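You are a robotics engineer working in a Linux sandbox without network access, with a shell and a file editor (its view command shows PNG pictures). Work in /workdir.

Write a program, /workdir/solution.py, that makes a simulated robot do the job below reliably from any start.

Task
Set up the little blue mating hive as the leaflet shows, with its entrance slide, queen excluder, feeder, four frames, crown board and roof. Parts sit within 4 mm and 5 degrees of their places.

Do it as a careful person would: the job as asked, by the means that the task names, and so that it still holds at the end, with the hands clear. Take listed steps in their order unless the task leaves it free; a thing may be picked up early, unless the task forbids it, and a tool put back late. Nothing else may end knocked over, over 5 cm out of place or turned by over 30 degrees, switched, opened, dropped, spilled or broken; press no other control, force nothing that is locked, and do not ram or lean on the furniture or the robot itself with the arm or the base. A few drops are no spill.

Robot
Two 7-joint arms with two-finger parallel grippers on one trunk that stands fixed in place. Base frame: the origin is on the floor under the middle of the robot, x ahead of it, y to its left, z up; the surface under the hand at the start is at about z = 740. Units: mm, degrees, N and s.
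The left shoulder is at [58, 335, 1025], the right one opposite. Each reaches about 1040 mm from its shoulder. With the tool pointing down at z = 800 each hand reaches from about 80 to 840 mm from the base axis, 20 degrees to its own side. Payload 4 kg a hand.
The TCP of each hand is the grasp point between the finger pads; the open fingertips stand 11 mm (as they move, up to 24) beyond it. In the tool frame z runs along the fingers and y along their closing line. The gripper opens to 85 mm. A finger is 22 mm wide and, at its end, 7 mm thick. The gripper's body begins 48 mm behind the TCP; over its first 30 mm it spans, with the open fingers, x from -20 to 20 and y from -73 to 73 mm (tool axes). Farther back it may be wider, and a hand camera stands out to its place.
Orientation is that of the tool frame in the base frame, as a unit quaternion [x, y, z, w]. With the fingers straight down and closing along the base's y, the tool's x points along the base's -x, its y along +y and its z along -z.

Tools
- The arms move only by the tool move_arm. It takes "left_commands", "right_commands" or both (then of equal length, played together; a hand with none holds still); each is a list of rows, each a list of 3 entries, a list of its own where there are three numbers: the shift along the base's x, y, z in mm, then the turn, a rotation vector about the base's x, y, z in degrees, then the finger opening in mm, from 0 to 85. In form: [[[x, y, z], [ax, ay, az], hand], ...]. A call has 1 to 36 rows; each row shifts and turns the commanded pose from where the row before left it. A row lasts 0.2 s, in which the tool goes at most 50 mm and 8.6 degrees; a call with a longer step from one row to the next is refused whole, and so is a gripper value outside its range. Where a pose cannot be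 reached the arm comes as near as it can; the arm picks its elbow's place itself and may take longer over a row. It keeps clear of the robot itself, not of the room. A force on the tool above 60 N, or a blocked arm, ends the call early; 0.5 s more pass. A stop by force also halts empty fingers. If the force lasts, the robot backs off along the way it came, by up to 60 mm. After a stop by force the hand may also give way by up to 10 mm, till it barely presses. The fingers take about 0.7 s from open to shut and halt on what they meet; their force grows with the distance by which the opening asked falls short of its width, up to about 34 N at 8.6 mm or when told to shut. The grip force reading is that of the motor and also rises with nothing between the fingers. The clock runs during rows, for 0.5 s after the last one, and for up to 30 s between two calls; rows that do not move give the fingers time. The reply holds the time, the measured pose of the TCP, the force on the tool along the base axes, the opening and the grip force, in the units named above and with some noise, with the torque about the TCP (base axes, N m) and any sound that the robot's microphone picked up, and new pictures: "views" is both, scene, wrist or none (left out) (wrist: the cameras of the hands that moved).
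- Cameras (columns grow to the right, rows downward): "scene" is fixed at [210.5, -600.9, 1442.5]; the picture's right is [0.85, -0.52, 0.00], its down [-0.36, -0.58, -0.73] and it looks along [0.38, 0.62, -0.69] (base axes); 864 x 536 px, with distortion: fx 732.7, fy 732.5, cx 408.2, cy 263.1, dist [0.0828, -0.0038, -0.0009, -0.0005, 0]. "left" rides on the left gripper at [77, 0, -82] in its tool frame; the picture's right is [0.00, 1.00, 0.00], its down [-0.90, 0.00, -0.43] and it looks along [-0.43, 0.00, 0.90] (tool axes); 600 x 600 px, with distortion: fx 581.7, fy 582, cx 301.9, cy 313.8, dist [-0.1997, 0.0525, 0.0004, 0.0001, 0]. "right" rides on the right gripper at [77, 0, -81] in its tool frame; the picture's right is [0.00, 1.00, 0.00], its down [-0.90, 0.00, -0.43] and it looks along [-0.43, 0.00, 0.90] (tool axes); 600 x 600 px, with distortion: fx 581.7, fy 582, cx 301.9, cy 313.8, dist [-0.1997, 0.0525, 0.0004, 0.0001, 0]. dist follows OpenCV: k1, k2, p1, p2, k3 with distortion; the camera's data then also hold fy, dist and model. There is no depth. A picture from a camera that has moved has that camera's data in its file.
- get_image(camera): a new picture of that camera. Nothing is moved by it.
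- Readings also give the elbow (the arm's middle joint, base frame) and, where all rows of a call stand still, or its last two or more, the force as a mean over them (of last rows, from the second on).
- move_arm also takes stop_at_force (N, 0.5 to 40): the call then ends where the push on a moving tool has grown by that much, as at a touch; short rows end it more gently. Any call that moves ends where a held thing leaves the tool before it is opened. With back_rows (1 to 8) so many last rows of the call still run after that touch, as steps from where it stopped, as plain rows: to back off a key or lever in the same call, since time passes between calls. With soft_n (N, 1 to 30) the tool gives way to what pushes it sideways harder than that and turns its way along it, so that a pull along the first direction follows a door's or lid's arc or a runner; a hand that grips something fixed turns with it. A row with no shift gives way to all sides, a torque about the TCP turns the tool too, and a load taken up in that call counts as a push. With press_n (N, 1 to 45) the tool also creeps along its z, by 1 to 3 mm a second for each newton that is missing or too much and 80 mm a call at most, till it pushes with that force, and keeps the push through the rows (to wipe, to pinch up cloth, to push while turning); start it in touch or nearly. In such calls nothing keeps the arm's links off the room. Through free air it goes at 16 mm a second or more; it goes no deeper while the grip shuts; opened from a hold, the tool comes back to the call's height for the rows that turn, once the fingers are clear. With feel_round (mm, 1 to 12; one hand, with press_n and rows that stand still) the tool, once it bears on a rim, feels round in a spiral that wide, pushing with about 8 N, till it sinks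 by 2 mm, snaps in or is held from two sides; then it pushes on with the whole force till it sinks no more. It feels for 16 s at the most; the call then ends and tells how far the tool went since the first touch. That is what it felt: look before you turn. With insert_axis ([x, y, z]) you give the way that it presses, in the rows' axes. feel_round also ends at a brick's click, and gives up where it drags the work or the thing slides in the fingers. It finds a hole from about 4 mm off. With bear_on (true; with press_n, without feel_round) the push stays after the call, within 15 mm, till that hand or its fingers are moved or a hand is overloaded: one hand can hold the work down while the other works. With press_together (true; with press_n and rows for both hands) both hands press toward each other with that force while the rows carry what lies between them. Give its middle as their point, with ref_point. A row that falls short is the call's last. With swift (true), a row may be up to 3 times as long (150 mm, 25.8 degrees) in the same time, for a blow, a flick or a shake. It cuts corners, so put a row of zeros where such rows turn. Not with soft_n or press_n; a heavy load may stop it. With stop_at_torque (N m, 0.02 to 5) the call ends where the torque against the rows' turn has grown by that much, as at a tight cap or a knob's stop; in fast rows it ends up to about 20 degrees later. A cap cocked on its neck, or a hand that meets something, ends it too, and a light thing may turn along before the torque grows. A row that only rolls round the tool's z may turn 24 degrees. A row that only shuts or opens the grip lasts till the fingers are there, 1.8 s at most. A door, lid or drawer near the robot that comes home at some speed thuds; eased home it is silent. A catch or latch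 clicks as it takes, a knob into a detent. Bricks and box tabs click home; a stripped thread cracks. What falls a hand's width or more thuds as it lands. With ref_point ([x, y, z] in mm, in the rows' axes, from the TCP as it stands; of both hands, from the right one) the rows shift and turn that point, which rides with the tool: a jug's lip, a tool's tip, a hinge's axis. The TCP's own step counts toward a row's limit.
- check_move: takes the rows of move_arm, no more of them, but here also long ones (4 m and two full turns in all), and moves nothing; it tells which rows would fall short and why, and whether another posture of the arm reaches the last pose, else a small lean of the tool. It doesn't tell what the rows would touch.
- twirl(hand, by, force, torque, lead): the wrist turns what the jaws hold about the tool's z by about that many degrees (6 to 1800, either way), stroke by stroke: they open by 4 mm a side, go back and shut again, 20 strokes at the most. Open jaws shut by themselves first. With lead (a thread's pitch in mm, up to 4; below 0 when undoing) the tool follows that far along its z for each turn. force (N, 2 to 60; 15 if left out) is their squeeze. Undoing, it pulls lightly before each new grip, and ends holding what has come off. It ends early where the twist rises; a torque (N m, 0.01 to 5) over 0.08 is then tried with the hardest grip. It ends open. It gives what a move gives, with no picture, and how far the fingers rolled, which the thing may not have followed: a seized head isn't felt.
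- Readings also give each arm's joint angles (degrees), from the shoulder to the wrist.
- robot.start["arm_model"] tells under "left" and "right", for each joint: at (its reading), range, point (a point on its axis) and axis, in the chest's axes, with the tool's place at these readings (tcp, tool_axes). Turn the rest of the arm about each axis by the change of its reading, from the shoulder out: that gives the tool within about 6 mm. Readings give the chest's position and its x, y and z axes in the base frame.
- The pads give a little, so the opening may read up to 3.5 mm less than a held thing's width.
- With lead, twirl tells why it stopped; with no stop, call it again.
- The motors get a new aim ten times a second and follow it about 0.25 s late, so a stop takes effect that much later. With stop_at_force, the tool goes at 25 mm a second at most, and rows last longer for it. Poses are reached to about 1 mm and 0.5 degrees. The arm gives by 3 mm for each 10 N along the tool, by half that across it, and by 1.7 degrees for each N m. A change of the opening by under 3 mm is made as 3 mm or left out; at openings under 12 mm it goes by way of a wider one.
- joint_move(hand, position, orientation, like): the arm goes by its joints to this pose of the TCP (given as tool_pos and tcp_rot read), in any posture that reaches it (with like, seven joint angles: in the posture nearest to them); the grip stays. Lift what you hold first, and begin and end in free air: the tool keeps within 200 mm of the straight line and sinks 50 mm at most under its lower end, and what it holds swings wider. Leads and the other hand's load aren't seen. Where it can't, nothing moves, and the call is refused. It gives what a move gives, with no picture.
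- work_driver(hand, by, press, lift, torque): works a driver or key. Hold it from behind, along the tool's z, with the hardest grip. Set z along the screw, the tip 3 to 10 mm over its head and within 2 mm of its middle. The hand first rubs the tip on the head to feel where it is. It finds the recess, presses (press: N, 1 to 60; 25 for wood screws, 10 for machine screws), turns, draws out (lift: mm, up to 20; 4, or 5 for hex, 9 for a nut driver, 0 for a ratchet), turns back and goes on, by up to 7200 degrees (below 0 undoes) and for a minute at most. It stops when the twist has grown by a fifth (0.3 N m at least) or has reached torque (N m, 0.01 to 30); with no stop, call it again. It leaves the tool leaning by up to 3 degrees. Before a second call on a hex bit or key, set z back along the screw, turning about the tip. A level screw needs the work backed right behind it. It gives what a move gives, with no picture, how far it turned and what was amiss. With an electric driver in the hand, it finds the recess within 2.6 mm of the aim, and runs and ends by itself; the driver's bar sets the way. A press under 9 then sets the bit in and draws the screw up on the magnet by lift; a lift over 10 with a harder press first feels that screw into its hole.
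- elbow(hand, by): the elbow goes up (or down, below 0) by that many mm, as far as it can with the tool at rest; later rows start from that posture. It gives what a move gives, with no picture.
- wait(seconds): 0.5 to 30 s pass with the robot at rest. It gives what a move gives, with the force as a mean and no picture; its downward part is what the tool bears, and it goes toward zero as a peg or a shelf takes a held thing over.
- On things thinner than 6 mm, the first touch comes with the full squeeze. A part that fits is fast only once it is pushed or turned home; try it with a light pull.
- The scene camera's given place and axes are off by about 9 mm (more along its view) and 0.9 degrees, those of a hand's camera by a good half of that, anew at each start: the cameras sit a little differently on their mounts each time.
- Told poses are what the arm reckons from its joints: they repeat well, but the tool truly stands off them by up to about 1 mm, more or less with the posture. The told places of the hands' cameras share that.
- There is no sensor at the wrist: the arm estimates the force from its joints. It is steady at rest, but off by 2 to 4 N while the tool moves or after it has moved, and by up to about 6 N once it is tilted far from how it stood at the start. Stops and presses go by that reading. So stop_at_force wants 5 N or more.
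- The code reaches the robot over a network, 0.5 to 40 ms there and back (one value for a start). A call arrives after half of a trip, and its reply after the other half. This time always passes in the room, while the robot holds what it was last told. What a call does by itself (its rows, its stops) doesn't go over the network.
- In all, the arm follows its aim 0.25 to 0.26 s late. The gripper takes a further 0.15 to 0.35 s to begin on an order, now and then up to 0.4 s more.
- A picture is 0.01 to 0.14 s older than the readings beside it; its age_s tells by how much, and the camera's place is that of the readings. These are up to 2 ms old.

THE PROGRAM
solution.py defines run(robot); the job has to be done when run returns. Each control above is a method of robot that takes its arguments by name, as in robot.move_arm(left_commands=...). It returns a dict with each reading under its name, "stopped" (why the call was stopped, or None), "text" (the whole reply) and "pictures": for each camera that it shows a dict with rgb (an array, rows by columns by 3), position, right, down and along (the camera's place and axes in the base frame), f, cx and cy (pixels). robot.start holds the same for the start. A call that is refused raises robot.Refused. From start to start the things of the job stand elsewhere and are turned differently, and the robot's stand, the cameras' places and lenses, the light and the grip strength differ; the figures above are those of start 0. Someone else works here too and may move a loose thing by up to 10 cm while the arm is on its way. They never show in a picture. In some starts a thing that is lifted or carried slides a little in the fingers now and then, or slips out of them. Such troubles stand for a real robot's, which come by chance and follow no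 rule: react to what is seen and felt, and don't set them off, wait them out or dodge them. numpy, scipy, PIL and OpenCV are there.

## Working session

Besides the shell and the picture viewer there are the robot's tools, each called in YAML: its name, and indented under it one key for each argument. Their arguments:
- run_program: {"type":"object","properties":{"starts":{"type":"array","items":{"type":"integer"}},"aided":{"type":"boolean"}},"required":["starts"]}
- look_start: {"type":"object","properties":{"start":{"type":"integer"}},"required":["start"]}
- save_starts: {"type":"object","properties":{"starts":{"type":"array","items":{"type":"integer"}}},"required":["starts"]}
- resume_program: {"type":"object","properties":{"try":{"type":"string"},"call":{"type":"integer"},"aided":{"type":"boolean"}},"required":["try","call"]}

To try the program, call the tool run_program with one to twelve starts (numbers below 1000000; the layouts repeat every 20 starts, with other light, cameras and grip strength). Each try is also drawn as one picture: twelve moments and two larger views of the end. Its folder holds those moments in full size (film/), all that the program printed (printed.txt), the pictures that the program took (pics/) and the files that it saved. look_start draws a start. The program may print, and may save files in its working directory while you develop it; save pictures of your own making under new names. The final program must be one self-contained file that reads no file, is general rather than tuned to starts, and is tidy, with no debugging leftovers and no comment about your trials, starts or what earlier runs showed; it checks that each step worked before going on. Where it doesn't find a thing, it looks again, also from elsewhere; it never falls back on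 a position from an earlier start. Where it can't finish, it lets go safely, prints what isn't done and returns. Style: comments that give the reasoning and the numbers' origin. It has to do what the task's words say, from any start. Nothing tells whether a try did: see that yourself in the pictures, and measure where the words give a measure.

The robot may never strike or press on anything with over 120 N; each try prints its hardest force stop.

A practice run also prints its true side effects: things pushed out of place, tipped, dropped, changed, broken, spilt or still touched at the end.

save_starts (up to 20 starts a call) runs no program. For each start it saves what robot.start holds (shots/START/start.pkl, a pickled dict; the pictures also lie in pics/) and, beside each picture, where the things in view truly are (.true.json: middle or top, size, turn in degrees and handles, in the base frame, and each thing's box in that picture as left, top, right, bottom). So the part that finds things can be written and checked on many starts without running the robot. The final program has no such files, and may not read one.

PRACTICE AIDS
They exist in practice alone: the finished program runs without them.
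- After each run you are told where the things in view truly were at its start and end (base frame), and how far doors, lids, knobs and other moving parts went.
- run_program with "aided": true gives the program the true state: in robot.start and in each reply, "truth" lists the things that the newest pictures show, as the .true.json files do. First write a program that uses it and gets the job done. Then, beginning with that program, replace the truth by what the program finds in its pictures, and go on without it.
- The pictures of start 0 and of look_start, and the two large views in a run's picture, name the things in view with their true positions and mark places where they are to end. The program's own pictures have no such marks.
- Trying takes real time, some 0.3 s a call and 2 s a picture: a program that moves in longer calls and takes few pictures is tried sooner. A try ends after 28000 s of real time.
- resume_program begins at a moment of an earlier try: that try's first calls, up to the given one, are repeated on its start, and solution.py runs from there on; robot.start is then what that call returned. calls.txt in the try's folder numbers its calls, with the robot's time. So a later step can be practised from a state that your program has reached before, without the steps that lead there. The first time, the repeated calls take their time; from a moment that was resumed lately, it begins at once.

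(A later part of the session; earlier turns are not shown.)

```bash
cd /workdir && ls && cp -r src tmp/src_037 && wc -l src/* && cat dev/build.sh && cat src/f_job.py
```

```text
__pycache__
dev
pics
runs
shots
solution.py
src
start0
tmp
   129 src/a_base.py
   284 src/b_shapes.py
   410 src/c_view.py
   196 src/d_arm.py
   383 src/e_bench.py
   699 src/f_job.py
  2101 total
#!/bin/bash
# build.sh [dev main file]: with a file, appends the logging harness and that file
cd /workdir
cat src/[a-z]_*.py > solution.py
if [ -n "$1" ]; then cat dev/harness.py >> solution.py; [ "$1" != "-" ] && cat "$1" >> solution.py; cat dev/harness_end.py >> solution.py; fi
python3 -m py_compile solution.py && wc -l solution.py


# ---------------------------------------------------------------- the job

STAND_OFF = 50.0    # from this far back along its fingers a hand has its last look at a thing


def wedges(grip):
    """An excluder that lies flat can only be taken by its edges, 1 mm wider than the open fingers."""
    return grip.width > grip.opening


@functools.lru_cache(maxsize=None)
def fits(shape, number):
    """Whether the open hand can reach this grip on the bare thing."""
    grip = GRIPS[shape][number]
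    return wedges(grip) or all(
        clearance(hand_shape(grip.opening), backed(grip.tool, back), [(shape, np.eye(4))]) > 1.5
        for back in (-0.5, 15, 30))


def lies_flat(part):
    """Whether a thin part lies on its face; the slide then has its tab up."""
    if part.shape is SLIDE:
        return part.pose[2, 1] < -0.95
    return part.shape in (EXCLUDER, FRAME) and abs(part.pose[2, 0]) > 0.95


def tool_lean(tool):
    return 180 - lean_of(tool)


def release_height(part, tool, width):
    """How far over its seat a part is let go by a tool that would end at this pose.

    From 7 mm behind its tip a finger is so thick that it would wedge between a frame and the end
    wall or the next frame. So a frame is let go early, and then pressed home from above.
    """
    tips = apply(tool, hand_shape(round(width)).corners)[:, 2].min()
    return max(0, TABLE + RIM - 6.5 - tips) if part.shape is FRAME else 0


class Job(Bench):
    """Picks the parts up, passes them to the other hand where needed, and sets them in."""

    # ------------------------------------------------------------ choosing grips

    def grips_on(self, thing, pose, arms):
        """(arm, grip) for a thing at a pose, the best first: upright and well within reach."""
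        ranked = []
        for arm, (number, grip) in itertools.product(arms, enumerate(GRIPS[thing.shape])):
            tool = pose @ grip.tool
            if tool_lean(tool) < 66:
                spare = arm.spare(tool, backed(tool, STAND_OFF), lifted(tool, 40))
                if spare > 3:
                    cost = (grip.cost + tool_lean(tool) / 2 + max(0, 25 - spare)
                            + norm(tool[:2, 3] - arm.shoulder[:2]) / 25
                            + sum(25 for bad in thing.tried if np.less(gap(tool, bad), (12, 25)).all())
                            + sum(25 for bad in thing.given_up if bad is grip))
                    ranked.append((cost, number, arm))
        for _, number, arm in sorted(ranked, key=lambda r: r[0]):
            if fits(thing.shape, number):
                yield arm, GRIPS[thing.shape][number]

    def can_pick(self, arm, thing, grip, margin):
        tool = thing.pose @ grip.tool
        low = apply(thing.pose, thing.shape.corners)[:, 2].min()
        sideways = (-10, 4) if wedges(grip) else (0,)   # the hand's travel in wedge_on
        return (arm.spare(arm.over(backed(tool, STAND_OFF), self.top()),
                          lifted(tool, max(0, self.top() - low) * (thing is not self.hive))) > 2
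                and self.room(tool, round(grip.width), thing) > min(margin, 1.2)
                and all(self.room(tool @ shift(0, y, 0), grip.opening, thing) > min(margin, 2) for y in sideways)
                and all(self.room(backed(tool, back), grip.opening, thing) > margin
                        for back in (6, 20, STAND_OFF)))

    def seat_for(self, arm, part, grip=None):
        """The seat to which an arm can bring a part with a grip, or as it holds it now; or None."""
        held = grip is None
        tool, width = (inv(part.in_hand), part.grip.width) if held else (grip.tool, grip.width)
        # A plan needs reach and room to spare, as the part will sit a little differently in the hand.
        best, most = None, 0 if held else 8
        for seat in part.seats(self.hive.pose):
            spare = arm.spare(*[pose @ tool for pose in (seat, *part.lining_up(self.hive.pose, seat))])
            distance, angle = gap(seat, part.pose)
            lined_up = held and angle < 90 and distance < 130
            if held and angle < 90 and spare > (4 if lined_up else 10):
                spare += 100    # no need to turn it round
            if spare > most and tool_lean(seat @ tool) < 66:
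                up = release_height(part, seat @ tool, width)
                room = min(self.room(lifted(seat @ tool, up + more), round(width), part) for more in (0, 20))
                # When a frame is let go its lugs should be in their notches, which are 11 mm deep.
                if up < (18 if lined_up else 11) and room > (-3 if lined_up else -1):
                    best, most = seat, spare
        return best

    def seating_grips(self, arm, part):
        """The grips with which an arm can set a part in, the best first."""
        choices = joined(self.grips_on(part, seat, [arm]) for seat in part.seats(self.hive.pose))
        return [grip for _, grip in choices if self.seat_for(arm, part, grip) is not None]

    def meeting(self, giver, part, held, grips):
        """Where the other hand can take a held part over, and with which of the grips; or None."""
        taker, tool = giver.other, held.tool
        holding = [(hand_shape(round(held.width)), tool), (hand_shape(held.opening), tool)]
        # Not over the open hive, out of which a dropped part is hard to get.
        spots = self.open_spots()
        spots = spots[(np.abs(spots[:, 1] - self.hive.pose[1, 3] + 120) < 220)
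                      & (box_distance(apply(inv(self.hive.pose), np.c_[spots, np.full(len(spots), BOARD + 50)]),
                                      HIVE.boxes + (-25, 25)) > 25)
                      & (spots[:, 0] < self.hive.pose[0, 3] + 20)]
        costs = self.crowding(part, spots) / 6
        for grip in grips:
            # The two wrists need at least 55 degrees between them.
            if tool[:3, 2] @ grip.tool[:3, 2] > 0.57 or any(
                    clearance(hand_shape(grip.opening), backed(grip.tool, back), holding) < 5
                    for back in (0, 20, STAND_OFF)):
                continue
            # The hands meet like a V, each from its own side.
            down, across = tool[:3, 2] + grip.tool[:3, 2], tool[:3, 2] - grip.tool[:3, 2]
            vee = tool_pose((0, 0, 0), -Z, -giver.sign * Y) @ inv(
                tool_pose(grip.tool[:3, 3], down + 1e-3 * X, across))
            ranked, random = [], np.random.default_rng(0)
            for spot in random.integers(len(spots), size=900):
                height = random.uniform(70, 280)
                pose = nudge(np.r_[spots[spot], TABLE + height, random.uniform(-1, 1, 3) * (25, 40, 60)]) @ vee
                tools = [backed(pose @ hand, back) for hand in (tool, grip.tool) for back in (0, STAND_OFF)]
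                spare = min(giver.spare(*tools[:2]), taker.spare(*tools[2:]))
                if spare > 8:
                    # A dropped part bounces about as far as it has fallen.
                    risk = height / (spots[spot, 0] - self.table_edge())
                    ranked.append((costs[spot] + 30 * risk + height / 12 - min(spare, 20), pose, tools))
            for _, pose, tools in sorted(ranked, key=lambda r: r[0]):
                if (clearance(part.shape, pose, self.scene(part)) > 20
                        and apply(pose, part.shape.corners)[:, 2].min() > TABLE + 20
                        and all(self.room(hand, 52, part) > 20 for hand in tools)):
                    return pose, grip
        return None

    def choose_grip(self, part, *margins):
        """The best (arm, grip) for a part, or None; one with no change of hands comes first."""
        choices = list(self.grips_on(part, part.pose, self.arms))
        seating_grips = functools.lru_cache()(self.seating_grips)
        for margin in margins:
            for arm, grip in choices:
                if self.seat_for(arm, part, grip) is not None and self.can_pick(arm, part, grip, margin):
                    return arm, grip
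            for arm, grip in choices:
                if (self.can_pick(arm, part, grip, margin)
                        and self.meeting(arm, part, grip, seating_grips(arm.other, part))):
                    return arm, grip
        return None

    def choose_frame(self, part):
        """The frames are alike: for a seat take one that is in it or in the way, else any free one."""
        def rank(frame):
            aside = np.abs(apply(inv(self.hive.pose) @ frame.pose, FRAME.middle)[:2]) > (115, 62)
            free = any(self.can_pick(arm, frame, grip, 1.5)
                       for arm, grip in self.grips_on(frame, frame.pose, self.arms))
            return not part.is_home(self.hive.pose, frame.pose), aside.any(), not free, lean_of(frame.pose) < 10

        best = min((frame for frame in self.frames if not frame.seated), key=rank)
        part.pose, best.pose = best.pose, part.pose
        part.seated = part.is_home(self.hive.pose, part.pose)

    def strokes(self, part, way, length):
        """Poses from and to which shut fingers can shift a part, were nothing else in the way.

        They push at its side or, if it lies flat, drag it from above.
        """
        hand, itself = hand_shape(0), [(part.shape, part.pose)]
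        centre = apply(part.pose, part.shape.skin.mean(0))
        low = apply(part.pose, part.shape.corners)[:, 2].min()

        def clear_of_it(tool, away):
            return next(d for d in range(0, 200, 2) if clearance(hand, shift(d * away) @ tool, itself) > 1)

        for lean, roll in itertools.product((0, 20, -20), (90, -90, 0, 180)):
            tool = turn(np.cross(way, Z), lean) @ tool_pose((0, 0, 0), -Z, way) @ turn(Z, roll)
            tips = apply(tool, hand.corners)[:, 2].min()
            tool[:3, 3] = (*(centre - fingertip(0) * tool[:3, 2])[:2], low + 3 - tips)
            if lies_flat(part):
                for under in (tool, shift(28 * way) @ tool):
                    start = lifted(under, clear_of_it(under, Z))
                    yield start, shift(length * way) @ start
            else:
                for inside in (tool, lifted(tool, 8)):
                    back = clear_of_it(inside, -way)
                    # The fingers must meet a side of the part, not ride up a flat slope.
                    if back and back - clear_of_it(lifted(inside, 4), -way) <= 4:
                        yield shift(-(back + 4) * way) @ inside, shift((length - back) * way) @ inside

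    def pusher(self, part, way, length):
        """An arm and a stroke of its fingers that shifts a part so far, or None."""
        for start, end in self.strokes(part, way, length):
            poses = [backed(start, STAND_OFF), backed(start, 20), backed(end, 20),
                     *(between(start, end, t) for t in np.linspace(0, 1, 5))]
            # A push that would begin where an earlier one did has not moved the part.
            if (all(gap(start, before)[0] > 15 for before in part.tried)
                    and all(self.room(pose, 0, part) > 2 for pose in poses)):
                for arm in self.arms[::1 if start[1, 3] > 0 else -1]:
                    if arm.spare(*poses, arm.over(start, self.top())) > 5:
                        return arm, start, end
        return None

    def choose_push(self, part, anyhow):
        """The push that brings a part most into the open, or None. If anyhow, it need not gain."""
        centre, others = apply(part.pose, part.shape.middle), self.scene(part)
        # Raised by 4 mm, the part is clear of what it lies on, but not of a board's edge.
        free = lifted(part.pose, 4)
        least = min(clearance(part.shape, free, others), 2) - 1.5
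        spots = self.open_spots()
        low, high = np.minimum(spots.min(0) - (25, 0), centre[:2]), np.maximum(spots.max(0) + (25, 0), centre[:2])
        ranked = []
        for heading in range(0, 360, 15):
            way = turn(Z, heading)[:3, 0]
            for length in range(10, 130, 10):
                end = (centre + length * way)[:2]
                if ((end < low) | (end > high)).any() or clearance(
                        part.shape, shift(length * way) @ free, others) < least:
                    break
                ranked.append((self.crowding(part, [end])[0] + abs(length - 60 * anyhow) / 12, way, length))
        now = self.crowding(part, [centre])[0]
        pushes = (self.pusher(part, way, length)
                  for cost, way, length in sorted(ranked, key=lambda r: r[0]) if cost < now or anyhow)
        return next(filter(None, pushes), None)

    # ------------------------------------------------------------ gripping and letting go

    def wedge_on(self, arm, tool, grip):
        """One finger goes down beside the excluder and nudges it; the other is then pressed down
        over its far edge with 15 N, as the arm yields 3 mm for each 10 N. The sprung fingers hold
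        it by themselves, and a squeeze would pop it out. Returns why it failed, or None."""
        for side in (1, -1) * 3:
            tip = shift(0, 42.5 * side, fingertip(85))
            over, beside, *press = [
                tool @ shift(0, side * aside, down) @ tip @ turn(X, side * roll) @ inv(tip)
                for aside, down, roll in ((3, -10, 4), (3, 2.2, 4), (-2, 2.2, 4), (-5, 2.2, 0), (-6, 9, 0))]
            tool = tool @ shift(0, -6 * side, 0)
            stopped = arm.feel_to(over)
            if stopped:
                return stopped
            arm.feel_to(beside, step=2)
            arm.move(beside, *press, backed(tool, -2.5), backed(tool, 14), step=1.5, swing=1)
            if arm.holds(grip.width):
                return None
        return 'the fingers did not get over its edges'

    def pinch(self, arm, tool, grip):
        """Go in, shut the fingers and check the width that they hold. Returns why it failed, or None."""
        stopped = arm.feel_to(tool, step=5)
        if stopped and gap(arm.pose, tool)[0] > 3:
            return stopped
        arm.grip(0)
        held = arm.opening
        if arm.holds(grip.width) and held < grip.width + 3.5:
            return None
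        arm.grip(grip.opening)
        return f'the fingers held {held} mm'

    def shut_on(self, arm, thing, grip):
        """Take hold of a thing from the stand-off."""
        tool = thing.pose @ grip.tool
        arm.settle(backed(tool, STAND_OFF))
        arm.move(backed(tool, 32), step=10)
        failed = self.wedge_on(arm, tool, grip) if wedges(grip) else self.pinch(arm, tool, grip)
< truncated lines 289-426 >
...   # a leaning hand reaches farther
        arm.grip(frame.grip.width + 5)
        arm.move(backed(arm.pose, 15), lifted(tool, 15), step=8)
        arm.grip(0)
        arm.feel_to(lifted(tool, -3))
        frame.pose = seat

    def set_in(self, arm, part):
        """Line a held part up, lower it until it bears on its seat, and let go."""
        for _ in range(4):
            seat = self.seat_for(arm, part)
            if seat is None:
                raise Trouble(f'the {arm.side} arm cannot reach the seat of the {part.name}')
            for stage in range(len(part.lead)):
                tool = part.lining_up(self.hive.pose, seat)[stage] @ inv(part.in_hand)
                if stage == 0:
                    self.go(arm, tool)
                    self.watch(arm, part, seat)
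                else:
                    arm.feel_to(tool, step=5)
                seat = self.line_up(arm, part, stage)
                if seat is None:
                    break
            else:
                height, hand = part.lead[-1][2], inv(part.in_hand)
                arm.settle(lifted(seat, height) @ hand)
                above = release_height(part, seat @ hand, part.grip.width)
                arm.feel_to(lifted(seat, above or -2) @ hand)
                arm.check_hold()
                short = part.pose[2, 3] - seat[2, 3] - above
                if short < 2.5:
                    if part.shape is FRAME:
                        self.press_frame(arm, seat)
                    self.let_go(arm, arm.jaw if part.shape is FRAME else part.grip.width + 16)
                    return
                print(f'The {part.name} stopped {short:.0f} mm short; lining it up again.')
                arm.move(lifted(seat, height) @ hand, step=8)
        raise Trouble(f'the {part.name} would not go in')

    def check_seat(self, part, views=()):
        """Note whether a part is in its seat; if the views leave a doubt, look more closely."""
        if not (views and self.see_hive(views) and self.follow(part, views, (3, 3, 5, 3, 3, 3))
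                and part.is_home(self.hive.pose, part.pose)):
            self.take_stock(part)
        part.seated = part.is_home(self.hive.pose, part.pose)
        if part is self.crown:
            self.hive.shape = COVERED_HIVE if part.seated else HIVE

    def review(self):
        """Make sure that the topmost parts in the hive are still in their seats."""
        point = self.hive.pose[:3, 3] + RIM * Z
        views = self.look(self.nearer_arm(point), point, 300, *STEEP_VIEWS)
        for part in [self.crown] if self.crown.seated else self.frames:
            if part.seated:
                self.hive.shape = HIVE
                self.check_seat(part, views)

    def lift_away(self, part, margin):
        """Bring a part into the open by any grip. False if there is none."""
        for arm, grip in self.grips_on(part, part.pose, self.arms):
            if not wedges(grip) and self.can_pick(arm, part, grip, margin):
                part.awkward.append(part.pose)
                self.take(arm, part, grip)
                self.set_aside(arm)
                self.find(part)
                return True
        return False

    def push_away(self, part, anyhow=False):
        """Push a fallen part toward the open. False if no push is possible."""
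        push = self.choose_push(part, anyhow) if lean_of(part.pose) > 20 else None
        if push:
            part.awkward.append(part.pose)
            self.push(part, *push)
            self.take_stock(part)
        return bool(push)

    def make_room(self, part, distance):
        """Move one of the loose parts within a distance of a part away. False if none can be."""
        gaps = {other: clearance(other.shape, other.pose, [(part.shape, part.pose)])
                for other in self.parts if other is not part and not other.seated}
        for other in sorted(gaps, key=lambda other: (len(other.awkward), gaps[other])):
            if gaps[other] < distance and (
                    self.lift_away(other, 1.5) or self.lift_away(other, -2) or self.push_away(other)):
                self.take_stock(part)
                return True
        return False

    def fetch(self, part):
        """Pick a part up and return the arm; None if something had to be moved first."""
        choice = self.choose_grip(part, 4, 1.5)
        # If two moves have not freed it, it is likely caught on what it touches.
        if not choice and (self.lift_away(part, 1.5) or (len(part.awkward) > 1 and self.make_room(part, 8))
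                           or self.push_away(part)):
            return None
        # As a last resort the fingers may graze something: they give, and a touch stops them.
        choice = choice or self.choose_grip(part, -2)
        if choice:
            self.take(choice[0], part, choice[1])
            return choice[0]
        if self.lift_away(part, -2) or self.make_room(part, 40) or self.push_away(part, anyhow=True):
            return None
        raise Trouble(f'no grip was found for the {part.name}')

    def fit(self, part):
        """One go at setting a part in, from the table or from the hand that still holds it."""
        arm = self.holder(part)
        if not arm and part in self.frames:
            self.choose_frame(part)
        if not arm and not part.seated:
            arm = self.fetch(part)
        if arm:
            if self.seat_for(arm, part) is None:
                arm = self.hand_over(arm, part)
            self.set_in(arm, part)
            self.check_seat(part, [arm.view(), arm.other.view()])

    # ------------------------------------------------------------ turning the hive

    def work_place(self):
        """Between the boards, with the entrance toward the robot.

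        It stands well back from the table's edge, so that a dropped slide stays on the table, but
        both its ends are within 720 mm of a shoulder, where a nearly upright hand still reaches.
        """
        right, left = self.fittings_board.pose, self.parts_board.pose
        y = (right[1, 3] + left[1, 3]) / 2
        across = max(y + 76 - self.right.shoulder[1], self.left.shoulder[1] - y)
        x = max(470, min(right[0, 3] + 40, self.right.shoulder[0] + np.sqrt(720 ** 2 - across ** 2)))
        others = self.scene(self.hive)
        places = [flat(x + back, y + aside, TABLE, -90)
                  for back in (-90, -60, -30, 0, 30) for aside in range(-40, 41, 10)]
        return max(places, key=lambda place: min(clearance(HIVE, place, others[:2]), 12) * 3
                   + min(clearance(ROOF, lifted(place, 60), others[2:]), 30)
                   - abs(place[0, 3] - x) / 8 - abs(place[1, 3] - y / 2) / 20)

    def carrying(self, goal):
        """An arm, a grip and the hive's poses on a way to the goal, as low as the things allow."""
        start, others = self.hive.pose, self.scene(self.hive)
        angle = wrap(yaw_of(goal) - yaw_of(start))
        middle = (self.fittings_board.pose[:3, 3] + self.parts_board.pose[:3, 3]) / 2
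        pivots = [goal[:2, 3], start[:2, 3], middle[:2], middle[:2] - (60, 0)]
        choices = [choice for choice in self.grips_on(self.hive, start, self.arms)
                   if self.can_pick(choice[0], self.hive, choice[1], 4)]
        for height, pivot, swing in itertools.product(
                (20, 50, 118), pivots, (angle, angle - 360 * np.sign(angle))):
            corners = [(*start[:2, 3], 0), (*pivot, 0), (*pivot, swing), (*goal[:2, 3], swing)]
            way = [flat(x, y, TABLE + height, yaw_of(start) + turned)
                   for a, b in zip(corners, corners[1:]) if a != b for x, y, turned in
                   np.linspace(a, b, 2 + int(max(norm(np.subtract(a, b)[:2]) / 20, abs(a[2] - b[2]) / 6)))]
            # It may start close to something, but must not come closer than that.
            least = min(8, clearance(HIVE, way[0], others) - 1)
            if all(clearance(HIVE, pose, others) > least for pose in way):
                for arm, grip in choices:
                    joints, spare = zip(*[arm.posture(pose @ grip.tool) for pose in way])
                    if min(spare) > 3 and np.abs(np.diff(joints, axis=0)).max() < 30:
                        return arm, grip, way
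        raise Trouble('no way was found to turn the hive round')

    def turn_hive(self):
        """Stand the hive where both hands reach it well, with its entrance in view."""
        goal = self.work_place()
        distance, angle = gap(self.hive.pose, goal)
        self.hive.seated = distance < 30 and angle < 15 and lean_of(self.hive.pose) < 1
        if self.hive.seated:
            return
        arm, grip, way = self.carrying(goal)
        self.pick(arm, self.hive, grip)
        stopped = arm.move(*[pose @ grip.tool for pose in way], step=12, swing=6)
        arm.check_hold()
        if stopped:
            raise Trouble(f'carrying the hive failed: {stopped}')
        self.put_down(arm)
        self.hive.pose = flat(*self.hive.pose[:2, 3], TABLE, yaw_of(self.hive.pose))
        if not self.confirm(self.hive):
            self.find(self.hive)

    # ------------------------------------------------------------ the whole job

    def put_down(self, arm):
        """Lower a load until it bears on something, and let go."""
        thing = arm.load
        low = apply(thing.pose, thing.shape.corners)[:, 2].min()
        arm.feel_to(lifted(arm.pose, TABLE - 1 - low))
        self.let_go(arm, thing.grip.opening)

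    def free_places(self, arm, margin):
        """Poses in which a held part can be put down so far from all else, the most open and nearest first."""
        part, spots = arm.load, self.open_spots()
        # A part that leans only a little is stood upright, so that it does not topple.
        held = flat(*part.pose[:3, 3], yaw_of(part.pose)) if lean_of(part.pose) < 35 else part.pose
        centre = apply(held, part.shape.middle)
        height = BOARD + 10 + centre[2] - apply(held, part.shape.corners)[:, 2].min()
        costs = self.crowding(part, spots) + norm(spots - centre[:2], axis=1) / 25
        ranked = [(cost + abs(yaw) / 30, (*spot, height, yaw))
                  for cost, spot in zip(costs, spots) for yaw in range(-180, 180, 30)]
        others = self.scene(part, self.fittings_board, self.parts_board)
        for _, place in sorted(ranked):
            pose = flat(*place) @ shift(-centre) @ held
            tool = pose @ inv(part.in_hand)
            if (not any(np.less(gap(pose, before), (60, 40)).all() for before in part.awkward)
                    and arm.spare(tool, arm.over(tool, self.top())) > 10
                    and clearance(part.shape, pose, others) > margin
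                    and clearance(part.shape, pose, self.scene(part)) > 9
                    and self.room(tool, part.grip.opening, part) > 6):
                yield pose

    def set_aside(self, arm):
        """Put a part down in the open, if possible turned so that one grip takes it to its seat."""
        part = arm.load
        grips = [(hand, grip) for hand in self.arms for grip in self.seating_grips(hand, part)
                 if tool_lean(part.pose @ grip.tool) < 50]

        def handy(pose):
            return any(hand.spare(pose @ grip.tool, backed(pose @ grip.tool, STAND_OFF),
                                  lifted(pose @ grip.tool, RIM)) > 10
                       and self.room(pose @ grip.tool, grip.opening, part) > 10 for hand, grip in grips)

        poses = itertools.chain(filter(handy, itertools.islice(self.free_places(arm, 25), 600 if grips else 0)),
                                self.free_places(arm, 45), self.free_places(arm, 9))
        pose = next(poses, None)
        if pose is not None:
            self.go(arm, lifted(pose, 20) @ inv(part.in_hand))     # it may have slid down in the fingers
        self.put_down(arm)

    def holder(self, thing):
        """The arm that still holds a thing, or None."""
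        return next((arm for arm in self.arms if arm.load is thing and arm.holds(thing.grip.width)), None)

    def recover(self, thing, afresh):
        """After trouble: keep the part in the hand unless starting afresh, else see where it lies."""
        missing = [thing]
        for arm in self.arms:
            if not arm.load:
                continue
            missing.append(arm.load)
            if not arm.holds(arm.load.grip.width):
                arm.grip(arm.load.grip.width)
                arm.load = None
            elif arm.load is self.hive:
                self.put_down(arm)
            elif arm.load is not thing or (afresh and not wedges(thing.grip)):
                arm.load.given_up.append(arm.load.grip)
                self.set_aside(arm)
            else:
                arm.move(arm.over(arm.pose, self.top()), step=8, stop_at_force=2 * TOUCH)
        for other in self.things:
            if (other.lost or other in missing) and not self.holder(other):
                self.check_seat(other) if other in self.parts else self.find(other)
        if afresh and thing.seat is not None and thing.seat[2, 3] > 12:
            self.review()

    def set_up(self):
        """Work on the first step that is not done. Every third trouble starts that step afresh."""
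        goes, troubles, troubled = collections.Counter(), collections.Counter(), False
        while thing := next((t for t in [self.hive, *self.parts] if not t.seated), None):
            goes[thing] += 1
            if goes[thing] > 24:
                raise GiveUp(f'the {thing.name} could not be put in its place')
            try:
                if troubled:
                    self.recover(thing, afresh=troubles[thing] % 3 == 0)
                elif thing is self.hive:
                    self.turn_hive()
                else:
                    self.fit(thing)
                troubled = False
            except Trouble as trouble:
                print(f'Trying again: {trouble}')
                troubles[thing], troubled = troubles[thing] + 1, True

    def withdraw(self):
        """Put down what is still held, and take both hands out of the way."""
        for arm in self.arms:
            try:
                if arm.load and self.holder(arm.load):
                    self.put_down(arm) if arm.load is self.hive else self.set_aside(arm)
            except Trouble as trouble:
                print(f'While putting down: {trouble}')
                if self.holder(arm.load):
                    self.put_down(arm)
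            arm.load = None
            try:
                self.rest(arm)
            except Trouble as trouble:
                print(f'While withdrawing: {trouble}')


def run(robot):
    job = Job(robot)
    try:
        job.survey()
        job.set_up()
        print('The hive is set up.')
    except Exception as trouble:    # whatever stops the job, the hands are to end empty and clear
        print(f'Stopped: {trouble}. Not in place:', ', '.join(p.name for p in job.parts if not p.seated))
    job.withdraw()
```

```bash
cd /workdir && sed -n 286,430p src/f_job.py
```

```text
        stopped = arm.move(lifted(arm.pose, 30), step=8)
        if stopped:
            raise Trouble(f'lifting the {part.name} failed: {stopped}')
        arm.check_hold()

    def last_look(self, arm, thing):
        """Someone may have moved the thing while the hand was on its way."""
        # One picture tells little about height and lean, so these stay nearly as they were.
        spread = (4, 4, 0.3, 0.1, 0.1, 3) if lean_of(thing.pose) < 5 else (1.5, 1.5, 1.5, 1, 1, 1)
        # If it was missed before and then found in the same place, it just shows badly from here.
        doubted = thing.missed_at is not None and gap(thing.missed_at, thing.pose)[0] < 12
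        if not self.follow(thing, [arm.view()], spread) and not doubted:
            thing.missed_at = thing.pose
            raise Trouble(f'the {thing.name} is not where it was')

    def push(self, part, arm, start, end):
        arm.grip(0)
        self.go(arm, backed(start, STAND_OFF))
        self.last_look(arm, part)
        part.tried.append(start)
        if lies_flat(part):
            arm.feel_to(lifted(start, -5), step=5)
            arm.move(end @ inv(start) @ arm.pose, step=5, press_n=6)
        elif not arm.feel_to(start, step=5):
            arm.feel_to(end, step=5)
        arm.move(lifted(between(arm.pose, start, 0.03), 6), backed(arm.pose, STAND_OFF), step=12)
        part.pose = shift(*(end - start)[:2, 3], 0) @ part.pose

    def let_go(self, arm, opening):
        """Open the fingers and draw them back from the thing."""
        arm.load = None
        if opening != arm.jaw:
            arm.grip(opening)
        arm.move(backed(arm.pose, 25), step=8)
        arm.move(backed(arm.pose, 35), step=18)

    def see_in_hand(self, arm, part, views):
        """Find how a held part sits in the fingers."""
        # Between flat pads it can slide along them and turn about their closing line, no more.
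        closing = np.abs(part.in_hand[1, :3])
        found = []
        for size in (2, 10, 18, 30):
            spread = np.r_[2 + size * (1 - closing), 2 + 1.5 * size * closing]
            found.append(track(part.shape, views, part.pose, spread, self.scene(part)))
            if found[-1][1][0] > 0.85:
                break
        if part is self.excluder and found[-1][1][0] < 0.87:
            # Being nearly square, it may have been picked up a quarter turn out.
            pose, shares = track(EXCLUDER, views, EXCLUDER.rolled(part.pose, 90), spread + 5, self.scene(part))
            if shares[0] > max(0.88, *(edges + 0.07 for _, (edges, _) in found)):
                found = [(right_way_up(views, pose), shares)]
        # A wider search has to do clearly better, as it has more ways to agree by chance.
        best = np.argmax([merit(fit) - 0.02 * i for i, fit in enumerate(found)])
        if not self.accept(part, *found[best], expected=True):
            raise Trouble(f'the {part.name} was not seen in the hand')
        part.in_hand = inv(arm.pose) @ part.pose

    def hand_over(self, giver, part):
        taker, held = giver.other, part.grip._replace(tool=inv(part.in_hand))
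        plan = self.meeting(giver, part, held, self.seating_grips(taker, part))
        if not plan:
            raise Trouble(f'the {part.name} cannot be passed to the other hand')
        pose, grip = plan
        self.go(giver, pose @ inv(part.in_hand))
        taker.jaw = grip.opening
        self.go(taker, backed(part.pose @ grip.tool, STAND_OFF))
        self.see_in_hand(giver, part, [taker.view(), giver.view()])
        self.shut_on(taker, part, grip)
        self.let_go(giver, held.opening)
        giver.move(backed(giver.pose, 60))
        self.rest(giver)
        taker.check_hold()
        return taker

    # ------------------------------------------------------------ setting a part in

    def watch(self, arm, part, seat):
        """Let the other hand look along the hive at the place where this one works."""
        hive, other = self.hive.pose, arm.other
        poses = [seat, *part.lining_up(hive, seat)]
        avoid = [(hand_shape(50), pose @ inv(part.in_hand)) for pose in poses]
        avoid += [(part.shape, pose) for pose in poses]
        point = apply(hive, (part.seat[0, 3] / 2, part.seat[1, 3], RIM + 20))
        self.take_viewpoint(other, point, 320, other.sign * 110, 50, avoid)

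    def measure(self, arm, part):
        """See how a held part stands to the hive. False if the hive was found elsewhere."""
        arm.check_hold()
        views = [arm.view(), arm.other.view()]
        if not self.see_hive(views):
            return False
        self.see_in_hand(arm, part, views)
        return True

    def line_up(self, arm, part, stage):
        """Bring a held part to one of its leads by sight, and return its seat."""
        for _ in range(5):
            still_there = self.measure(arm, part)
            seat = self.seat_for(arm, part)
            if not still_there or seat is None:
                return None
            goal = part.lining_up(self.hive.pose, seat)[stage]
            distance, angle = gap(part.pose, goal)
            if distance > 15 or angle > 10:
                self.go(arm, goal @ inv(part.in_hand))
                self.watch(arm, part, seat)
            arm.settle(goal @ inv(part.in_hand))
            if distance < 4 and angle < 2.5:
                return seat
        raise Trouble(f'the {part.name} could not be lined up')

    def press_frame(self, arm, seat):
        """Let a frame go into its notches, and level it there with the shut fingers."""
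        frame, arm.load = arm.load, None
        top = apply(seat, (0, 0, 89))
        tool = backed(tool_pose(top, -Z, np.cross(arm.pose[:3, 1], -Z)), fingertip(0))
        if arm.spare(tool, backed(tool, 60)) < 0:
            tool = backed(make_pose(arm.pose[:3, :3], top), fingertip(0))   # a leaning hand reaches farther
        arm.grip(frame.grip.width + 5)
        arm.move(backed(arm.pose, 15), lifted(tool, 15), step=8)
        arm.grip(0)
        arm.feel_to(lifted(tool, -3))
        frame.pose = seat

    def set_in(self, arm, part):
        """Line a held part up, lower it until it bears on its seat, and let go."""
        for _ in range(4):
            seat = self.seat_for(arm, part)
            if seat is None:
                raise Trouble(f'the {arm.side} arm cannot reach the seat of the {part.name}')
            for stage in range(len(part.lead)):
                tool = part.lining_up(self.hive.pose, seat)[stage] @ inv(part.in_hand)
                if stage == 0:
                    self.go(arm, tool)
                    self.watch(arm, part, seat)
                else:
                    arm.feel_to(tool, step=5)
                seat = self.line_up(arm, part, stage)
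                if seat is None:
                    break
            else:
                height, hand = part.lead[-1][2], inv(part.in_hand)
                arm.settle(lifted(seat, height) @ hand)
                above = release_height(part, seat @ hand, part.grip.width)
                arm.feel_to(lifted(seat, above or -2) @ hand)
```

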